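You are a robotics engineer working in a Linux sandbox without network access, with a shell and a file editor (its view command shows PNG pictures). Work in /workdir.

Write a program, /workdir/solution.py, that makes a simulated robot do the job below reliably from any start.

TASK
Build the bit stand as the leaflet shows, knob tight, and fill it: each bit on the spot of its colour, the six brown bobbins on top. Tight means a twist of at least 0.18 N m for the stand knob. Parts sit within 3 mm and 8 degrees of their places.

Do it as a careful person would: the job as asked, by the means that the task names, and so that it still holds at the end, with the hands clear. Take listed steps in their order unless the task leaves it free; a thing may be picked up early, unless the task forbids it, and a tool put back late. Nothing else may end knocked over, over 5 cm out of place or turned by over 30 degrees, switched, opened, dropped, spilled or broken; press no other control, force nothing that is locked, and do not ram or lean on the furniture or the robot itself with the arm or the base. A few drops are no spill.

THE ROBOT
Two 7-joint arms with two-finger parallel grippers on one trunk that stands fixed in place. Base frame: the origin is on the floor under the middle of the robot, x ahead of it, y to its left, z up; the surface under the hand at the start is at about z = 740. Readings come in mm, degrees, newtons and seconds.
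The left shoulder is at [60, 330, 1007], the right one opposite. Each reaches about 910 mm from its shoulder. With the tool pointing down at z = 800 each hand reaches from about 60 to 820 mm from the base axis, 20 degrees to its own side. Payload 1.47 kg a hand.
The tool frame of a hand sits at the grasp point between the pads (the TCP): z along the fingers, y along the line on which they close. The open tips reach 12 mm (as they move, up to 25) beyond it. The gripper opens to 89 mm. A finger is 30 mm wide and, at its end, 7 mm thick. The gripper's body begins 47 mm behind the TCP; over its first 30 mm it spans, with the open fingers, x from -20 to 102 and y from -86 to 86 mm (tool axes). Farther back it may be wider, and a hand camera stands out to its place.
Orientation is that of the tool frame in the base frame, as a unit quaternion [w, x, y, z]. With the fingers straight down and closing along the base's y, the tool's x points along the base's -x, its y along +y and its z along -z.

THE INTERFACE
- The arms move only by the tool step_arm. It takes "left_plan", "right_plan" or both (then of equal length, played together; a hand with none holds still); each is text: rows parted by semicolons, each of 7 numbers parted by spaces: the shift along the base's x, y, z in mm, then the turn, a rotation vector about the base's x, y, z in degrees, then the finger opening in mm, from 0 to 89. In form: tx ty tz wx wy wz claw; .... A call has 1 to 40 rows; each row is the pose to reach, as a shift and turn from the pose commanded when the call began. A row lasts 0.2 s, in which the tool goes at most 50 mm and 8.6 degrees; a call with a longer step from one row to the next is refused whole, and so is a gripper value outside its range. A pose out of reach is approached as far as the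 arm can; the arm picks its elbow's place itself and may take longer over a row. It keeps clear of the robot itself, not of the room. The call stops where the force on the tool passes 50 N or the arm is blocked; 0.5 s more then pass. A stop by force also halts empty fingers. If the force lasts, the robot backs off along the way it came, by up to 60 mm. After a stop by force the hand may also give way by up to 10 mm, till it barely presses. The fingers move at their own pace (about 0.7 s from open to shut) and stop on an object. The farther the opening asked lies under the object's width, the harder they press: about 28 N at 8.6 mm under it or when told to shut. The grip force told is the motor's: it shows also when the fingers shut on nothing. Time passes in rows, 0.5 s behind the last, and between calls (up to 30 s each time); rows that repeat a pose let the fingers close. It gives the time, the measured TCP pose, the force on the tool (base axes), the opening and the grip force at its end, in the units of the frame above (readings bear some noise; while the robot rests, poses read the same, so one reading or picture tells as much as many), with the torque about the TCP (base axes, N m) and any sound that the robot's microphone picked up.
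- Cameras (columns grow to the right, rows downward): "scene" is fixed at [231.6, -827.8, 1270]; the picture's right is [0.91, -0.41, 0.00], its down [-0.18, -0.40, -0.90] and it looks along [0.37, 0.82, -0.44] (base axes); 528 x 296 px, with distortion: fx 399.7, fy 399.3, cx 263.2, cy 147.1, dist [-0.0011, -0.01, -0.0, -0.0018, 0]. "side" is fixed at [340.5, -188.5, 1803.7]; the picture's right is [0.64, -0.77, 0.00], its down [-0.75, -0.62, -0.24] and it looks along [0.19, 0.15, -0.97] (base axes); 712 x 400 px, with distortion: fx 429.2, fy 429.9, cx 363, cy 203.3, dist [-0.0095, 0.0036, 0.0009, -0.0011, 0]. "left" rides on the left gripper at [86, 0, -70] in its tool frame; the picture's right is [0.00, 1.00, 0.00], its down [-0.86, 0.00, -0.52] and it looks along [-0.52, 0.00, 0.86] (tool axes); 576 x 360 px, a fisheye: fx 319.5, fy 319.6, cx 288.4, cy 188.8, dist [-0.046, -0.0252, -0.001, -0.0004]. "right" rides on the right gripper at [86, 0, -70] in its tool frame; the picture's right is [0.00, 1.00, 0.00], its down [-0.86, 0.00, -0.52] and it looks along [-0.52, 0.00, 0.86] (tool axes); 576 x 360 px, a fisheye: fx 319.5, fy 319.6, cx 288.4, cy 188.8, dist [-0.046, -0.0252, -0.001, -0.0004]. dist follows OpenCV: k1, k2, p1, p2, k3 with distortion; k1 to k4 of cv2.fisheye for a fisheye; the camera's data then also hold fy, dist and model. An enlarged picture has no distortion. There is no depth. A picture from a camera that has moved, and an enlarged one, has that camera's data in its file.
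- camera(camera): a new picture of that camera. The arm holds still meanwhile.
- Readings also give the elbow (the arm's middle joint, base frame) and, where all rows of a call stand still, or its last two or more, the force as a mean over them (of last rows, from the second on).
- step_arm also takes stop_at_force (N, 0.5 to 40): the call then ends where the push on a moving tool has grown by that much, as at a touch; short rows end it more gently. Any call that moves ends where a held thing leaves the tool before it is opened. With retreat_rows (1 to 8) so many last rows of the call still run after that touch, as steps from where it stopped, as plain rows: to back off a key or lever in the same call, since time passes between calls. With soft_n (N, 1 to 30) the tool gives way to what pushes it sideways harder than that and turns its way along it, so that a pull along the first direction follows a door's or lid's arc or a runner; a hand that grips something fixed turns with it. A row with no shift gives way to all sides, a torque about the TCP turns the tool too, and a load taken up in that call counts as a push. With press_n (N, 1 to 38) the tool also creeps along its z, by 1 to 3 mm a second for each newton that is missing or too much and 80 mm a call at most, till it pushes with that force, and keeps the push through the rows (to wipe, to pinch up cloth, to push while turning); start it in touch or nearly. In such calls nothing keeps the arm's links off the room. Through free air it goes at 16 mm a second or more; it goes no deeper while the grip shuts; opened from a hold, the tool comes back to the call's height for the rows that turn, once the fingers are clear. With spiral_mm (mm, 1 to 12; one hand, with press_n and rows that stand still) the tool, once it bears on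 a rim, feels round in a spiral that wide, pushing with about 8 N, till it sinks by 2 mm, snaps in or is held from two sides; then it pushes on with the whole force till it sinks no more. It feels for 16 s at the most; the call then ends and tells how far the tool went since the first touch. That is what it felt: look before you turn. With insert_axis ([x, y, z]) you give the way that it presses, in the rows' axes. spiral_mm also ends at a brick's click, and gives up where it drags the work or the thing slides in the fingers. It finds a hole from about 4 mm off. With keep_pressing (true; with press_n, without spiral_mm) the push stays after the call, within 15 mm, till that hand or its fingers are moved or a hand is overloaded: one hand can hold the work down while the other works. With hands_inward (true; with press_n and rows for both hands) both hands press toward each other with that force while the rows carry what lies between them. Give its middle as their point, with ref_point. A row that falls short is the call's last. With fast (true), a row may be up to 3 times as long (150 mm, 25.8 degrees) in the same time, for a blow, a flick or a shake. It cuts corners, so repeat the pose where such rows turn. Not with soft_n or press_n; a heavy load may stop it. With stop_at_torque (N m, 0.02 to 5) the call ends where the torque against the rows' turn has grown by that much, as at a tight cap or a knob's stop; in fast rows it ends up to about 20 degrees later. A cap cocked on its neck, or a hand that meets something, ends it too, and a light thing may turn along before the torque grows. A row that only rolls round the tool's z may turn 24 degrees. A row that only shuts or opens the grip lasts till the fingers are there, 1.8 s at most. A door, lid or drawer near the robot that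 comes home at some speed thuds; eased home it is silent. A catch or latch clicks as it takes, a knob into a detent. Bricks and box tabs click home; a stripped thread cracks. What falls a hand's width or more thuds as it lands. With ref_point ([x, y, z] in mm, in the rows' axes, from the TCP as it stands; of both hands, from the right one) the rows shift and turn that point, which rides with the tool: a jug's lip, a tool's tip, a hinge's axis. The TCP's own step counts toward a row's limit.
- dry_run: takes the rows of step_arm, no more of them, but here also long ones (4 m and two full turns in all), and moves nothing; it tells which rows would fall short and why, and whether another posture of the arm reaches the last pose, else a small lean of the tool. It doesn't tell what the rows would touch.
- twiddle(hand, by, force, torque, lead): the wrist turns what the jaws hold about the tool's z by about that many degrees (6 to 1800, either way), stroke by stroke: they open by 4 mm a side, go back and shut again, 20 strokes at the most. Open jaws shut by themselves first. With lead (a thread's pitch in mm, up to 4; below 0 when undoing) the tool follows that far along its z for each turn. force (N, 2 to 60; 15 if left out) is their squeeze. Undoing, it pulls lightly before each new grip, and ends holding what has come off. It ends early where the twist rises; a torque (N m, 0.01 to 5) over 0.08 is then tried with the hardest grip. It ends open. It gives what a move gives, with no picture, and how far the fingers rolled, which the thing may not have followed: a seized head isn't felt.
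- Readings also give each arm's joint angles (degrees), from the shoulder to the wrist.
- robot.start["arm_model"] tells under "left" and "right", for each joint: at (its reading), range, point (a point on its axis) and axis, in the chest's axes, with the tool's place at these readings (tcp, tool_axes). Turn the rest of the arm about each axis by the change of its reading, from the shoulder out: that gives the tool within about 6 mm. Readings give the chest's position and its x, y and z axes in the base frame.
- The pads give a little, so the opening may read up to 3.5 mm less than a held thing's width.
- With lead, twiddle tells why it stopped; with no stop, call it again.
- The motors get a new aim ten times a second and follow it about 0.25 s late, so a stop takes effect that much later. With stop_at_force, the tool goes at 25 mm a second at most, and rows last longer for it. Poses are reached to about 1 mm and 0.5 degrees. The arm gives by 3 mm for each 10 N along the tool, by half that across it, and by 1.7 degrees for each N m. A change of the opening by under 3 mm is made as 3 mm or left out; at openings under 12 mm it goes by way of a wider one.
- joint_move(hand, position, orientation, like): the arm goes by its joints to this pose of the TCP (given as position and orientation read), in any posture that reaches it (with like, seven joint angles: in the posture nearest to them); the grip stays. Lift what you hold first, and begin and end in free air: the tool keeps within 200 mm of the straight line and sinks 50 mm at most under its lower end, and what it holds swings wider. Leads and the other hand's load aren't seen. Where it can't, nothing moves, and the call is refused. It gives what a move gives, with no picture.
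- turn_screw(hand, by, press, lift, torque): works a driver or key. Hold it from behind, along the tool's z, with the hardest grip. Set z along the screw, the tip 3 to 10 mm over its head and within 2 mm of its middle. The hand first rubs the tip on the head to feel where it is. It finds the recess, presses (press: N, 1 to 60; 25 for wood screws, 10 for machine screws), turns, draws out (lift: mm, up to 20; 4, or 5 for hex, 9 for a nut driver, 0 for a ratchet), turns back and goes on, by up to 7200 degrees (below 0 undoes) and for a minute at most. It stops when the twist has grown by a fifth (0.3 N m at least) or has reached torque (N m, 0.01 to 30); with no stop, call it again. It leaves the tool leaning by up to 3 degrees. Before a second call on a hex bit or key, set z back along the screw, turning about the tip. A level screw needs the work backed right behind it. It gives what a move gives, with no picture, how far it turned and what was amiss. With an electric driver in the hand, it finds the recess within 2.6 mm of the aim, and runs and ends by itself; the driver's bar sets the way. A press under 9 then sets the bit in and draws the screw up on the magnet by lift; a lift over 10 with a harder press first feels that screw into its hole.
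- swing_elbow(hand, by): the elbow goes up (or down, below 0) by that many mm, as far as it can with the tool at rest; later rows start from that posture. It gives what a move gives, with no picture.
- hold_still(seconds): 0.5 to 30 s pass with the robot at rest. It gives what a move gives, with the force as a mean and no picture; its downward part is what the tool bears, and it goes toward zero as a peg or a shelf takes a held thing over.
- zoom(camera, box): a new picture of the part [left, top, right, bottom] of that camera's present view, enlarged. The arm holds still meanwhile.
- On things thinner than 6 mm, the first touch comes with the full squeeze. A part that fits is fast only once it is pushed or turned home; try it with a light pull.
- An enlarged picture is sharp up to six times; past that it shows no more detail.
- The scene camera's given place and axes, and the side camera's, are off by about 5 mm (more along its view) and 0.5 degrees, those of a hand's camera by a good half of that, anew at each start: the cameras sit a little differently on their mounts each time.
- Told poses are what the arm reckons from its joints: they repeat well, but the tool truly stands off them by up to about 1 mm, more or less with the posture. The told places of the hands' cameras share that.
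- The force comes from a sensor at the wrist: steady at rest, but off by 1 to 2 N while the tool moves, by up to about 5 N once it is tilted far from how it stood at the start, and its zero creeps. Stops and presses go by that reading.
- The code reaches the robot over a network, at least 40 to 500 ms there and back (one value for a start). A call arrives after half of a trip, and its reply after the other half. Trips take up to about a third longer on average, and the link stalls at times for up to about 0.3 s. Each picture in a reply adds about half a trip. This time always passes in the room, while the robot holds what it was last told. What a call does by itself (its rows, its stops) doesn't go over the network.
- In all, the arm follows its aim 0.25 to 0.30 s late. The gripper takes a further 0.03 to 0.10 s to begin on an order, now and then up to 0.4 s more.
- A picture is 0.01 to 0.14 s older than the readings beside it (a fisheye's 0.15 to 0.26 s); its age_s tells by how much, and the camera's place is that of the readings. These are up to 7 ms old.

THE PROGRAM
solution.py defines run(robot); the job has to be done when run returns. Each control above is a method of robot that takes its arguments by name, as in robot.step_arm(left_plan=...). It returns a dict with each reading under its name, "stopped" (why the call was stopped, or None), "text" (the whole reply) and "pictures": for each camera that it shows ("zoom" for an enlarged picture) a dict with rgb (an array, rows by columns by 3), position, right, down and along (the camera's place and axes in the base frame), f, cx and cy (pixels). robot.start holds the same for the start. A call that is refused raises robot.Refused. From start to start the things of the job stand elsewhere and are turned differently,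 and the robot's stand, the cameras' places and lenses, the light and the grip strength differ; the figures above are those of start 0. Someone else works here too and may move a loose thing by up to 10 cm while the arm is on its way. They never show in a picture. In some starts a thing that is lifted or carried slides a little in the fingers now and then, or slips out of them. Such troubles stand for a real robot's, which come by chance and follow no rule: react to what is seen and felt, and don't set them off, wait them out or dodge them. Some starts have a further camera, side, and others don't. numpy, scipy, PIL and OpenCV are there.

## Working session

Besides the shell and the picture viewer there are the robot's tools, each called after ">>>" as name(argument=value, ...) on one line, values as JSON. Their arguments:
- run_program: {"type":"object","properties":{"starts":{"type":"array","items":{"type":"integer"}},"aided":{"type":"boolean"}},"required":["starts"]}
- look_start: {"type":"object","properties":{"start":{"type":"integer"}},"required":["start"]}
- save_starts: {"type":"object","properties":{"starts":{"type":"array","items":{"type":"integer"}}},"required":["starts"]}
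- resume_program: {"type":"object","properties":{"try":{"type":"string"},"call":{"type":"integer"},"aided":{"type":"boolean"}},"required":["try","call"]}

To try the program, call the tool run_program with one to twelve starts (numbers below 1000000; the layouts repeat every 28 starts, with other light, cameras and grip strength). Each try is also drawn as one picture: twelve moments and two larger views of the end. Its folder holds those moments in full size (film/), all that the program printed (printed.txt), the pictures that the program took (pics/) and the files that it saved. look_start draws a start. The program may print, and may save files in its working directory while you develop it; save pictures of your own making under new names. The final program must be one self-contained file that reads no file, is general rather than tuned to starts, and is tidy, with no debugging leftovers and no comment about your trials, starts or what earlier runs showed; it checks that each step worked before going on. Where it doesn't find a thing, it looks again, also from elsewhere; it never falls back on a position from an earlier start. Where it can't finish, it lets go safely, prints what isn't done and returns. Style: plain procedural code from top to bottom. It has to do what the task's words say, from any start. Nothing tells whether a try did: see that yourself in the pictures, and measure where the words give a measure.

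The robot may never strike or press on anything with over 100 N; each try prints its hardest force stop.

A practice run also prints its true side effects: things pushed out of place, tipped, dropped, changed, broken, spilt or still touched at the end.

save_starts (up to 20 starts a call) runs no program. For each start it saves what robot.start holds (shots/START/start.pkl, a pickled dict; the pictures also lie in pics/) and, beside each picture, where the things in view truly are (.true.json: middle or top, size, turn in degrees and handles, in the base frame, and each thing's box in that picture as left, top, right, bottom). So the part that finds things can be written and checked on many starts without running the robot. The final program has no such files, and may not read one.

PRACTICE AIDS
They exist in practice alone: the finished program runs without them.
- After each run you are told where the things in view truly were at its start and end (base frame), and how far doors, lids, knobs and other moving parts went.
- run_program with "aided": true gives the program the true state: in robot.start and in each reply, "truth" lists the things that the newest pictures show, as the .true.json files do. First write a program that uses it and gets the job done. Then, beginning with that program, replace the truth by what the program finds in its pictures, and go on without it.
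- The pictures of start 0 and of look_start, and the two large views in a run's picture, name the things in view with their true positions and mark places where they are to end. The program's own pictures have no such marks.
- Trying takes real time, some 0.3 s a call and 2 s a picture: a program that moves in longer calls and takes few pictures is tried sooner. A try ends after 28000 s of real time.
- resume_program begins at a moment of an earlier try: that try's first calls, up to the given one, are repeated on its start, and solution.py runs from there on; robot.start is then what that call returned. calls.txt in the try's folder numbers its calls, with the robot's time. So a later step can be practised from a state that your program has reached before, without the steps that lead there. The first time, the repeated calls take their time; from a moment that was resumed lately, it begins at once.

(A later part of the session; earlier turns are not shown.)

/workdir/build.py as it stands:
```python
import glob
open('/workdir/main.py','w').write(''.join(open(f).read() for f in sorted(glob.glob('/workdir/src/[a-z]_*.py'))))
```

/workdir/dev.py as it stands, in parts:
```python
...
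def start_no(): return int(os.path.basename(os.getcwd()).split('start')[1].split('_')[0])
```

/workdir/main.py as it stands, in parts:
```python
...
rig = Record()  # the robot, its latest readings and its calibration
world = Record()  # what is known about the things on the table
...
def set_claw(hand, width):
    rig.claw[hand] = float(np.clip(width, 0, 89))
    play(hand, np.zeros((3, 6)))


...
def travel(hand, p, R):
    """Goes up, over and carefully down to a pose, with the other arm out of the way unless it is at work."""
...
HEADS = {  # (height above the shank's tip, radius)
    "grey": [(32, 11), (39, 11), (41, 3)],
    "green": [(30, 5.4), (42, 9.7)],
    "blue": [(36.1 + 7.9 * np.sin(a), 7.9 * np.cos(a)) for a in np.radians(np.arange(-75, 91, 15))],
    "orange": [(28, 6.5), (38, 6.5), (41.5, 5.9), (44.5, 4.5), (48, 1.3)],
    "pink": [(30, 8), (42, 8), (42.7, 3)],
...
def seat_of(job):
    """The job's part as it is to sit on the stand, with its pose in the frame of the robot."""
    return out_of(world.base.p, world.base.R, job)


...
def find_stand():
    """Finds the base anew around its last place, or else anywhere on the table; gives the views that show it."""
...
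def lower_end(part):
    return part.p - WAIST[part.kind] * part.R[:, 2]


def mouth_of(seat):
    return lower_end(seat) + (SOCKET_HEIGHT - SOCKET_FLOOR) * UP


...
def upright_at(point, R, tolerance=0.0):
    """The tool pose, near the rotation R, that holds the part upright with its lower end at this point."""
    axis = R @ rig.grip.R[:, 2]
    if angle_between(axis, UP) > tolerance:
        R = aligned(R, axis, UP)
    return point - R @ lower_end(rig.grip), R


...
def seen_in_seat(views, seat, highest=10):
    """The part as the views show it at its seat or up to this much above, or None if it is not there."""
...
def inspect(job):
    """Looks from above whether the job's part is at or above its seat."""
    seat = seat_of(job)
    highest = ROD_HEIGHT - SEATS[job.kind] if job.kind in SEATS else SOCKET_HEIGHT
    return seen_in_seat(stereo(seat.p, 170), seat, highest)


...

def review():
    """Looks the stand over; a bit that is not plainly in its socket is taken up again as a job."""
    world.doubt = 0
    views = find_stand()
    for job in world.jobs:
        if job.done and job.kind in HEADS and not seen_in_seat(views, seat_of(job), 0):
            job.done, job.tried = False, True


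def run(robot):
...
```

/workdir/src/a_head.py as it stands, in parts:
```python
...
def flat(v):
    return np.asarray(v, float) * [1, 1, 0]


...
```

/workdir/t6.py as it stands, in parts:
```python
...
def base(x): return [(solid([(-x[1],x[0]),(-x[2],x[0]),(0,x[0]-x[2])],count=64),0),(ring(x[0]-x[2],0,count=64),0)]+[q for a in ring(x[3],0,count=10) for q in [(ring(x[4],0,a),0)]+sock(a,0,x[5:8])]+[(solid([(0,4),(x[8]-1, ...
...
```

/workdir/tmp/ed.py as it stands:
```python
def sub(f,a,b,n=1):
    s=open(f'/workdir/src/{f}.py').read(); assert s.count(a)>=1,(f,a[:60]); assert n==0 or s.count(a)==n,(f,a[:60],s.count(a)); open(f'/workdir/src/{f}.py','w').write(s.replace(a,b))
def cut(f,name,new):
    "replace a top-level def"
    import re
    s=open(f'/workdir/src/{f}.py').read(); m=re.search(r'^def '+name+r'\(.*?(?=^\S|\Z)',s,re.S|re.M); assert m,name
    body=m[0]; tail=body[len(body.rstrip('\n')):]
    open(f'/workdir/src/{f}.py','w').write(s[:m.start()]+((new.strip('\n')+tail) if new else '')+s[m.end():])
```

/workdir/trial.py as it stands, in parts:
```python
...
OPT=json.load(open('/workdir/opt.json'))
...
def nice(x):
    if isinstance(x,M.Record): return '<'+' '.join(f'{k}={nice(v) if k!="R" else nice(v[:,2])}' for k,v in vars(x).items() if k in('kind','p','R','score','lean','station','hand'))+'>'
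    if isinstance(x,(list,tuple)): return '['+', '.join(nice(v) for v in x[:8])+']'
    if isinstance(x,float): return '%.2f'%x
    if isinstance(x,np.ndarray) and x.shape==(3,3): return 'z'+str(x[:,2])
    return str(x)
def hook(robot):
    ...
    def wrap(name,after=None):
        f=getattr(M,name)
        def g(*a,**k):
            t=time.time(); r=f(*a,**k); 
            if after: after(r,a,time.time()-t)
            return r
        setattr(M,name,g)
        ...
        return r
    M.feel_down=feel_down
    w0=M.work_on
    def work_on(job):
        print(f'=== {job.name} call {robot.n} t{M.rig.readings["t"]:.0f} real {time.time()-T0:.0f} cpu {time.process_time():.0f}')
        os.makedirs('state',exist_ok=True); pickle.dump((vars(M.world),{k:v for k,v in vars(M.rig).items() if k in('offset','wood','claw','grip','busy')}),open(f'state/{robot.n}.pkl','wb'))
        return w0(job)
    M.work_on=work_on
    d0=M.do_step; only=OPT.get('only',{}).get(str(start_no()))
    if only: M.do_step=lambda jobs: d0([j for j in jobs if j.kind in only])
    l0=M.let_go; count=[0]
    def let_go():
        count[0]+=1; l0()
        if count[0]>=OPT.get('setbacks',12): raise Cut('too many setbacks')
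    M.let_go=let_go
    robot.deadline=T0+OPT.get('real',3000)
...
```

```bash
cd /workdir; cat src/g_plan.py
```

```text
# ---------------------------------------------------------------- what the hand must keep clear of

FINGER_BOXES = np.array([  # from and to along the tool's x, y (outward from the pad) and z
    [-16, 16, 0, 7, -15.5, 25], [-8, 8, 7, 14, -15.5, 17], [-15, 15, 2, 18, -47, -15], [-8, 8, 2, 31, -47, -18], [-9, 9, 2, 52, -60, -34]])
BODY_BOXES = np.array([
    [-26, 26, 0, 54, -80, -45], [-41, 41, 0, 58, -290, -78], [-56, -30, 0, 16, -120, -77], [73, 118, 0, 18, -106, -58], [38, 93, 0, 18, -125, -85]])
FINGER_GAP = 2.5  # on each side of a part while the hand is open
STAND_OFF = 130.0  # from which the hand comes in to hold the base
SIGHTING = 42.0  # height of a bit's tip over its socket when that is first sighted


def skin(profile, centre=(0, 0), spacing=4.0):
    """Points all over the flank of a turned body."""
    heights, radii = np.transpose(profile)
    levels = np.linspace(heights[0], heights[-1], int(np.ptp(heights) / spacing) + 2)
    return np.vstack([ring(r, z, centre, int(2 * np.pi * r / spacing) + 2) for z, r in zip(levels, np.interp(levels, heights, radii))])


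def posts_skin(feet):
    return np.vstack([skin([(foot[2] + 6, 4.9), (foot[2] + SOCKET_HEIGHT, 4.9)], foot, 6.5) for foot in feet])


def slab_rim(size, spacing):
    points = grid(*(np.linspace(-side / 2, side / 2, int(side / spacing)) for side in size), [0]).reshape(-1, 3)
    return points[(np.abs(points[:, :2]) >= np.array(size) / 2).any(1)]


SKINS = {kind: [skin(profile) for profile in profiles] for kind, profiles in PROFILES.items()}
SKINS["tier"][0] = np.vstack([ring(45, -46, count=50), ring(45, -35, count=70), posts_skin(TIER_SOCKETS - 46 * UP)]
                             + [ring(radius, -35, count=radius) for radius in range(15, 42, 6)])
BASE_SKIN = np.vstack([ring(BASE_RADIUS, -1, count=140), posts_skin(BASE_SOCKETS), skin([(0, 4), (ROD_HEIGHT, 4)])])
LEAFLET_SKIN = grid(np.r_[0:40:8, 40:298:16], np.linspace(-210, 210, 43), [3]).reshape(-1, 3)


def obstacles(without=None):
    """Points on everything near the table. Beyond the mat's ends there may be clutter, except right around the part left out."""
    clutter = placed(world.mat, grid(np.arange(-260, 200, 18), np.r_[-560:-400:18, 416:580:18], [20, 42]).reshape(-1, 3))
    points = [clutter if without is None else clutter[length(flat(clutter - without.p)) > 60]]
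    points += [placed(world.base, BASE_SKIN), placed(world.mat, slab_rim(MAT_SIZE, 8))]
    points += [placed(rack, np.vstack([slab_rim(rack.size, 5), posts_skin(rack.posts)])) for rack in world.racks]
    points += [snag + ring(20, 0) for snag in world.snags]
    points += [placed(part, np.vstack(SKINS[part.kind])) for part in fitted() + loose_parts() if part is not without]
    if world.leaflet:
        points.append(placed(world.leaflet, LEAFLET_SKIN))
    return np.vstack(points)


def hand_boxes(width):
    """The hand as boxes on one side of its middle, with the fingers anywhere from open to shut on this width."""
    fingers = FINGER_BOXES + np.array([0, 0, width / 2, width / 2 + FINGER_GAP, 0, 0])
    return np.vstack([fingers, BODY_BOXES]).reshape(-1, 3, 2)


def ground_gap(p, R, width):
    """For rows of tool poses, how far the hand stays above the ground."""
    boxes = hand_boxes(width)
    tips = [(side * (12 + 4 * np.sin(a)), y, 21 + 4 * np.cos(a)) for side in (-1, 1) for y in boxes[0, 1] for a in (0, 0.52, 1.05, 1.57)]
    points = np.vstack([tips] + [grid(*box).reshape(-1, 3) for box in boxes[1:]])
    points = np.vstack([points, points * [1, -1, 1]])
    points = p[:, None] + points @ R.transpose(0, 2, 1)
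    gaps = points[..., 2] - world.base.p[2]
    low = gaps < 5
    gaps[low] = points[low, 2] - ground(points[low])
    return gaps.min(1)


def air_merit(p, R, width, points):
    """For rows of tool poses, 0 to 3 by how far the hand stays from these points as it comes down; minus infinity if it grazes one."""
    gaps = np.full(len(p), 6.0)
    for box in hand_boxes(width):
        corners = p[:, None] + grid(box[0], [-box[1, 1], box[1, 1]], box[2]).reshape(-1, 3) @ R.transpose(0, 2, 1)
        near = points[(points > corners.min((0, 1)) - 6).all(1) & (points < corners.max((0, 1)) + [6, 6, 40]).all(1)]
        rows = np.flatnonzero(gaps > 0)
        local = ((near - p[rows, None]) @ R[rows]).astype(np.float32)
        for lift in (0, 11, 22, 35):
            x, y, z = np.moveaxis(local - lift * R[rows, None, 2].astype(np.float32), 2, 0)
            squares = sum(np.maximum(np.abs(v - np.float32(ends.mean())) - np.float32(np.ptp(ends) / 2), 0) ** 2
                          for v, ends in zip((x, np.abs(y), z), box))
            gaps[rows] = np.minimum(gaps[rows], np.sqrt(squares.min(1, initial=36)))
    return np.where(gaps > 0.6, 3 * np.sqrt(gaps / 6), -np.inf)


def reach_merit(hand, p, R):
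    """For rows of tool poses, 0 to 2 by how freely the arm gets there from cruising height; minus infinity where it cannot."""
    if len(p) == 0:
        return np.zeros(0)
    joints, spare = postures(hand, np.vstack([p, above(hand, p, R)]), np.vstack([R, R]))
    spare = spare.reshape(2, -1).min(0)
    smooth = np.abs(joints[:len(p)] - joints[len(p):]).max(1) < 75
    bent = np.minimum(np.abs(joints[:len(p), 5]), 15) / 15  # a straight wrist makes small moves unsteady
    return np.where((spare > 8) & smooth, np.minimum(spare, 25) / 25 + bent, -np.inf)


def pose_merit(hand, p, R, width, points, fall):
    """For rows of tool poses, how well the open hand fits there, if need be this much higher; minus infinity where it does not."""
    lift = np.maximum(1 - ground_gap(p, R, width), 0)
    p = p + np.outer(lift, UP)
    merit = np.where((R[:, 2, 2] < -0.35) & (lift <= fall), 0, -np.inf)
    rows = np.flatnonzero(merit == 0)
    merit[rows] = reach_merit(hand, p[rows], R[rows])
    for rows in np.array_split(np.flatnonzero(merit >= 0), np.sum(merit >= 0) // 60 + 1):
        if len(rows):
            merit[rows] += air_merit(p[rows], R[rows], width, points)
    return merit - lift / 3, p


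# ---------------------------------------------------------------- choosing grips and places
# A grip is the pose of a part in the tool's frame. At a lean of 0 the tool points down the part's axis;
# at a lean above 0 the part's lower end points to the camera's side.

FITTING_LEANS = {"spacer": (25, 30, 35), "tier": (0, 10, 20), "knob": (0,)} | {colour: (20, 25, 30, 35) for colour in HEADS}
CARRYING_LEANS = np.arange(-165, 181, 15)
PAD_SPOTS = grid([-13, -11, -9, -6, 0, 6, 9, 11, 13], [0], [22, 21, 20, 18.5, 17, 14]).reshape(-1, 3)
FITTING_SPOTS = {"spacer": PAD_SPOTS[PAD_SPOTS[:, 0] < -5],  # the rod must pass behind the hand
                 "knob": PAD_SPOTS[PAD_SPOTS[:, 0] == 0]}  # the wrist must turn about its axis
ROLLS = np.r_[0:360:15, -7.5, 7.5, -22.5, 22.5, 172.5, 187.5, 157.5, 202.5]


def grip_of(kind, lean, spot=(-11, 0, 18.5), station=0.0):
    """The grip in which the pads' spot bears on the part this far above its waist."""
    R = turn([0, 180 + lean, 0])
    return Record(kind=kind, p=spot - station * R[:, 2], R=R, lean=lean, station=station, width=2 * SHANK if station else girth(kind))


def tool_poses(p, R, grip):
    """The tool poses that hold the gripped part at rows of poses."""
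    R = R @ grip.R.T
    return p - R @ grip.p, R


def grasps(hand, part, leans, stations=(0.0,), spots=PAD_SPOTS):
    """The ways to pick the part up, as (merit, grip, tool position, tool rotation); the best one for each lean and station."""
    ends = (1, -1) if part.kind == "spacer" else (1,)
    rolls = np.vstack([frame(end * part.R[:, 2], [1e-3, 2e-4, -1]) @ spin(ROLLS) for end in ends])
    others, found = obstacles(without=part), []
    for station in stations:
        own = SKINS[part.kind][1 if station else 0] if station or part.kind == "tier" else np.empty((0, 3))
        points = np.vstack([others, placed(part, own)])
        grips, R = zip(*[(grip, roll @ grip.R.T) for grip in (grip_of(part.kind, lean, 17 * UP, station) for lean in leans) for roll in rolls])
        R, touch = np.array(R), part.p + station * part.R[:, 2]
        reach = np.where((R[:, 2, 2] < -0.4) & (np.abs(R[:, 2, 1]) < 0.55), 0, -np.inf)
        reach[reach == 0] = reach_merit(hand, touch - R[reach == 0] @ (17 * UP), R[reach == 0])
        for lean in leans:
            rows = [i for i, grip in enumerate(grips) if grip.lean == lean and reach[i] >= 0]
            i, k = grid(rows, range(len(spots))).reshape(-1, 2).astype(int).T
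            p = touch - np.einsum("nij,nj->ni", R[i], spots[k])
            overlap = np.minimum(np.array([15, 23.5]) - np.abs(spots[k][:, ::2]), 9)
            merit = reach[i] - np.sum(6 / overlap, 1) - 2 * np.abs(R[i, 2, 1]) - 1.5 * (station != 0) + world.chance.normal(0, world.doubt, len(i))
            rows = np.flatnonzero(ground_gap(p, R[i], grips[0].width) > 0.6)
            if len(rows):
                merit = merit[rows] + air_merit(p[rows], R[i[rows]], grips[0].width, points)
                best = rows[merit.argmax()]
                if merit.max() > -np.inf:
                    found.append((merit.max(), grip_of(part.kind, lean, spots[k[best]], station), p[best], R[i[best]]))
    return found


def best_fitting(hand, job, grip, without=None):
    """The best way to hold the gripped part in its place on the stand, as (merit, tool position, tool rotation)."""
    seat = seat_of(job)
    angles = np.arange(0, 360, 5)
    p, R = tool_poses(seat.p, seat.R @ spin(angles), grip)
    points = obstacles(without)
    merit, p = pose_merit(hand, p, R, grip.width, points, 10)
    lift = ROD_HEIGHT - SEATS[job.kind] + 20 if job.kind in SEATS else SOCKET_HEIGHT + SIGHTING
    merit -= 5 * (postures(hand, p + lift * UP, R)[1] < 3)
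    if job.kind == "tier":
        merit += 2 * (angles % 60 == 0)
    if job.kind in HEADS:
        mouth = mouth_of(seat)
        high = points[points[:, 2] > mouth[2] + 5] - mouth
        sight = unit(p + R @ CAMERA_AT - mouth)
        misses = np.sqrt(np.maximum(length(high) ** 2 - np.maximum(sight @ high.T, 0) ** 2, 0)).min(1, initial=8)
        merit += 3 * (misses / 8 - 1) + 3 * np.minimum(np.abs(R[:, 1, 1]) - 0.7, 0)  # also to be seen from the side
    return merit.max(), p[merit.argmax()], R[merit.argmax()]


def free_spots(part):
    """Some roomy spots on and before the mat, the best first, with their merits; those near the part count for more."""
    points = obstacles(without=part)
    spots = placed(world.mat, grid(np.arange(-235, 126, 30), np.arange(-270, 271, 30), [0]).reshape(-1, 3))
    room = np.array([length(flat(points - spot)).min() for spot in spots]) - (part.kind == "tier") * 30
    free = (room > 42) & (ground(spots) < world.mat.p[2] + 1)
    spots, merit = spots[free], np.minimum(room[free], 60) / 30 - length(flat(spots[free] - part.p)) / 300
    chosen = []
    for i in np.argsort(-merit):
        if len(chosen) < 8 and all(length(spots[i] - spots[k]) > 70 for k in chosen):
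            chosen.append(i)
    if not chosen:
        raise Setback("there is no free place to put a part down")
    return spots[chosen], merit[chosen]


def resting_places(part, hands):
    """Free places and poses in which the part is easy to pick up anew with one of these hands, as rows of (merit, p, R)."""
    points, (spots, merit) = obstacles(without=part), free_spots(part)
    angles = np.arange(0, 360, 20)
    attitudes = [(frame(heading(angles), UP), 30, 0)] * (part.kind != "tier")
    attitudes += [(spin(angles), FITTING_LEANS[part.kind][0], 3)] * (part.kind in SEATS)
    places = []
    for R, lean, bonus in attitudes:
        i, k = grid(range(len(spots)), range(len(R))).reshape(-1, 2).astype(int).T
        p = at_height(spots[i], (ground(spots[i]) + depth_below(part.kind, R[k, :, 2]))[:, None])
        grip = grip_of(part.kind, lean)
        ease = np.max([pose_merit(hand, *tool_poses(p, R[k] @ spin(180), grip), grip.width, points, 2)[0] for hand in hands], 0)
        if bonus:
            ease = np.repeat(ease.reshape(-1, len(R)).max(1), len(R))
        total = merit[i] + ease + bonus
        places += [(total[n], p[n], R[k[n]] @ spin(roll)) for n in np.argsort(-total)[:40] if total[n] > -np.inf for roll in (0, 180)]
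    if not places:
        raise Setback("there is no free place to put a part down")
    return tuple(map(np.array, zip(*places)))


def best_resting(hand, places, grip, without=None):
    """The best way to put the gripped part down, as (merit, tool position, tool rotation)."""
    grip = changed(grip, R=frame(grip.R[:, 2], np.cross([0, 1, 0], grip.R[:, 2])))
    p, R = tool_poses(places[1], places[2], grip)
    merit, p = pose_merit(hand, p, R, grip.width, obstacles(without), 15)
    merit += places[0]
    return merit.max(), p[merit.argmax()], R[merit.argmax()]


def best_of(choices):
    """Of choices that begin with their merit, the rest of the best feasible one, or None."""
    best = max(choices, key=lambda choice: choice[0], default=[-np.inf])
    return best[1:] if best[0] > -np.inf else None


def plan_fitting(part, job):
    """The hands that can fit the part, and the best grasp that serves for that as it lies, if any."""
    hands, choices = set(), []
    for hand in HANDS:
        merits = {lean: best_fitting(hand, job, grip_of(part.kind, lean, (-9 * (lean > 0), 0, 17)), part)[0] for lean in FITTING_LEANS[part.kind]}
        leans = [lean for lean, merit in merits.items() if merit > -np.inf]
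        if leans:
            hands.add((max(merits.values()), hand))
            choices += [(merit + best_fitting(hand, job, grip, part)[0], hand, grip, p, R)
                        for merit, grip, p, R in grasps(hand, part, leans, spots=FITTING_SPOTS.get(part.kind, PAD_SPOTS))]
    if not hands:
        raise Setback(f"no hand can reach the place of the {job.name}")
    return [hand for merit, hand in hands if merit > max(hands)[0] - 1.5], best_of(choices)


def plan_shifting(part, places):
    """The best grasp with which the part can be put down in one of these places, if any; by a bit's shank if its head is hemmed in."""
    rated = []
    for stations in ([0], [-12, -19, -27])[:1 + (part.kind in HEADS)]:
        choices = [(merit, hand, *rest) for hand in HANDS for merit, *rest in grasps(hand, part, CARRYING_LEANS, stations)]
        choices.sort(key=lambda choice: -choice[0])
        for merit, hand, grip, p, R in choices[:20]:
            ease = best_resting(hand, places, grip, part)[0]
            if ease > -np.inf:
                rated.append((merit + ease, hand, grip, p, R))
            if len(rated) >= 8 and part.kind in HEADS:
                break
        if rated and choices and choices[0][0] > -1:
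            break
    return best_of(rated)


def shut_hand_at(points, R):
    """For rows of tool rotations, the tool positions that put the lowest place of the shut fingers on these points."""
    tips = np.vstack([points for points, _ in finger_shape(0)]) @ R.transpose(0, 2, 1)
    lowest = tips[..., 2:] < tips[..., 2:].min(1, keepdims=True) + 0.5
    return points - np.sum(tips * lowest, 1) / lowest.sum(1)


def plan_steadying(hand):
    """The tool pose from which the shut fingers can press on the rim of the base, clear of the other hand as it turns the knob."""
    angle, lean, roll = grid(np.arange(18, 360, 36), [45, 53, 60], [0, 90, 180, 270]).reshape(-1, 3).T
    outward = heading(angle) @ world.base.R.T
    R = frame(-outward * np.tan(np.radians(lean))[:, None] - UP, UP) @ spin(roll)
    p = shut_hand_at(world.base.p + (BASE_RADIUS - 8) * outward + 6 * UP, R)
    swept = pose(other(hand))[0] + skin([(-35, 45), (15, 50), (20, 85), (40, 85), (45, 130), (130, 130), (300, 90)], spacing=12)
    merit = pose_merit(hand, p, R, 0, np.vstack([obstacles(), swept]), 0)[0] + reach_merit(hand, p - STAND_OFF * R[:, :, 2], R)
    merit += 5 * outward @ unit([-0.3, side_of(hand), 0])
    if merit.max() == -np.inf:
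        raise Setback("the base cannot be held")
    return p[merit.argmax()], R[merit.argmax()]


def ways_out(part, others):
    """The best few pushes that take a part's head past these points to a less crowded place, as (merit, direction, distance)."""
    floor = part.p[2] - depth_below(part.kind, part.R[:, 2])
    near = others[(others[:, 2] > floor + 3) & (others[:, 2] < floor + 40)]
    steps, found = np.arange(0, 440, 6), []
    for way in heading(azimuth(world.mat.R[:, 0]) + np.arange(0, 360, 15)):
        path = part.p + np.outer(steps, way)
        gaps = length(near[:, :2] - path[:, None, :2]) - girth(part.kind) / 2
        passable = np.cumprod((gaps.min(1) > min(gaps[0].min(), 1) - 3.5) & (ground(path) <= max(floor + 3, ground(part.p))))
        crowding = 0.01 + np.sum(np.maximum(1 - gaps / 20, 0) ** 2, 1)
        relief = passable * (1 - crowding / crowding[0])
        merit = np.where(relief > 0.35, 8 * relief - steps / 50, -np.inf)
        if merit.max() > -np.inf:
            found.append((merit.max() + world.chance.normal(0, world.doubt), way, min(steps[merit.argmax()], 90)))
    return sorted(found, key=lambda push: -push[0])[:8]


def plan_shove(part):
    """A stroke of the shut fingers that frees a hemmed-in part, as (hand, start, rotation, stroke)."""
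    others, own, head = obstacles(without=part), placed(part, np.vstack(SKINS[part.kind])), placed(part, SKINS[part.kind][-1])
    low, high = head[:, 2].min() + 2.5, head[:, 2].max() - 2.5
    lean, sideways, roll, aside = grid([-15, 0, 20], [-40, -25, 0, 25, 40], [0, 90, 180, 270], [-5, 0, 5]).reshape(-1, 4).T
    choices = []
    for gain, way, distance in ways_out(part, others):
        axes = np.array([way, np.cross(UP, way)])
        R = frame(np.tan(np.radians([lean, sideways])).T @ axes - UP, way) @ spin(roll)
        behind = part.p + np.c_[((head - part.p) @ way).min() - 4 - np.where(roll % 180, 12, 18), aside] @ axes
        p, stroke = shut_hand_at(at_height(behind, low), R), (distance + 8) * way
        for hand in HANDS:
            merit, raised = pose_merit(hand, p, R, 0, np.vstack([others, own]), high - low)
            for share in np.linspace(0, 1, 2 + distance // 30)[1:]:
                rows = np.flatnonzero(merit > -np.inf)
                if len(rows):
                    merit[rows] = np.minimum(merit[rows], pose_merit(hand, raised[rows] + share * stroke, R[rows], 0, others, 0.5)[0])
            merit -= 3 * (raised - p)[:, 2] / (high - low) + np.abs(aside) / 5 + (roll % 180 == 0)
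            choices.append((merit.max() + gain, hand, raised[merit.argmax()], R[merit.argmax()], stroke))
    return best_of(choices)
```

```bash
cd /workdir/tmp; cat > e60.py <<'E'
from ed import *
cut('i_job','review','''
def review():
    """Looks the stand over; a bit that is not in its socket is taken up again as a job."""
    world.doubt = 0
    views = find_stand()
    for job in world.jobs:
        if job.done and job.kind in HEADS and not (seen_in_seat(views, seat_of(job), 0) or inspect(job)):
            job.done, job.tried = False, True
''')
s=open('/workdir/trial.py').read()
s=s.replace("""        return w0(job)
""","""        try: return w0(job)
        except M.Setback: raise
        except Exception: print('BUG',traceback.format_exc()); raise
""")
s=s.replace("""    d0=M.do_step; only=OPT.get('only',{}).get(str(start_no()))
    if only: M.do_step=lambda jobs: d0([j for j in jobs if j.kind in only])
""","""    wrap('beside_socket',lambda r,a,t:print('      beside',r))
    s0=M.sight_tip
    def sight_tip(views):
        b=M.lower_end(M.rig.grip); s0(views); print('      tip',M.lower_end(M.rig.grip)-b)
    M.sight_tip=sight_tip
    r0=M.review
    def review():
        print(f'=== review call {robot.n}'); r0()
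    M.review=review
    wrap('unseat_for',lambda r,a,t:print(f'   unseat_for {t:.1f}s',r))
    wrap('plan_shove',lambda r,a,t:print(f'   plan_shove {t:.1f}s',nice(r)))
    drops=OPT.get('drops',{}).get(str(start_no()),[]); i0=M.insert_bit
    def insert_bit(job,R):
        k=sum(j.done for j in M.world.jobs)
        if k in drops:
            drops.remove(k); hand=M.rig.grip.hand; m=M.mouth_of(M.seat_of(job))
            M.travel(hand,*M.upright_at(m+M.SIGHTING*M.UP+.35*M.flat(M.world.base.p-m),R))
            print('TEST DROP'); M.set_claw(hand,M.rig.grip.width+12); M.set_claw(hand,0)
        return i0(job,R)
    M.insert_bit=insert_bit
""")
open('/workdir/trial.py','w').write(s)
E
python e60.py; cd ..; python build.py; echo '{"real":6200,"setbacks":18,"drops":{"28":[8],"29":[9],"30":[7],"31":[9],"32":[17],"33":[15]}}' > opt.json; python -c "import trial" ; cat solution.py
```

```text
import sys; sys.path.insert(0,"/workdir")
from trial import run
```

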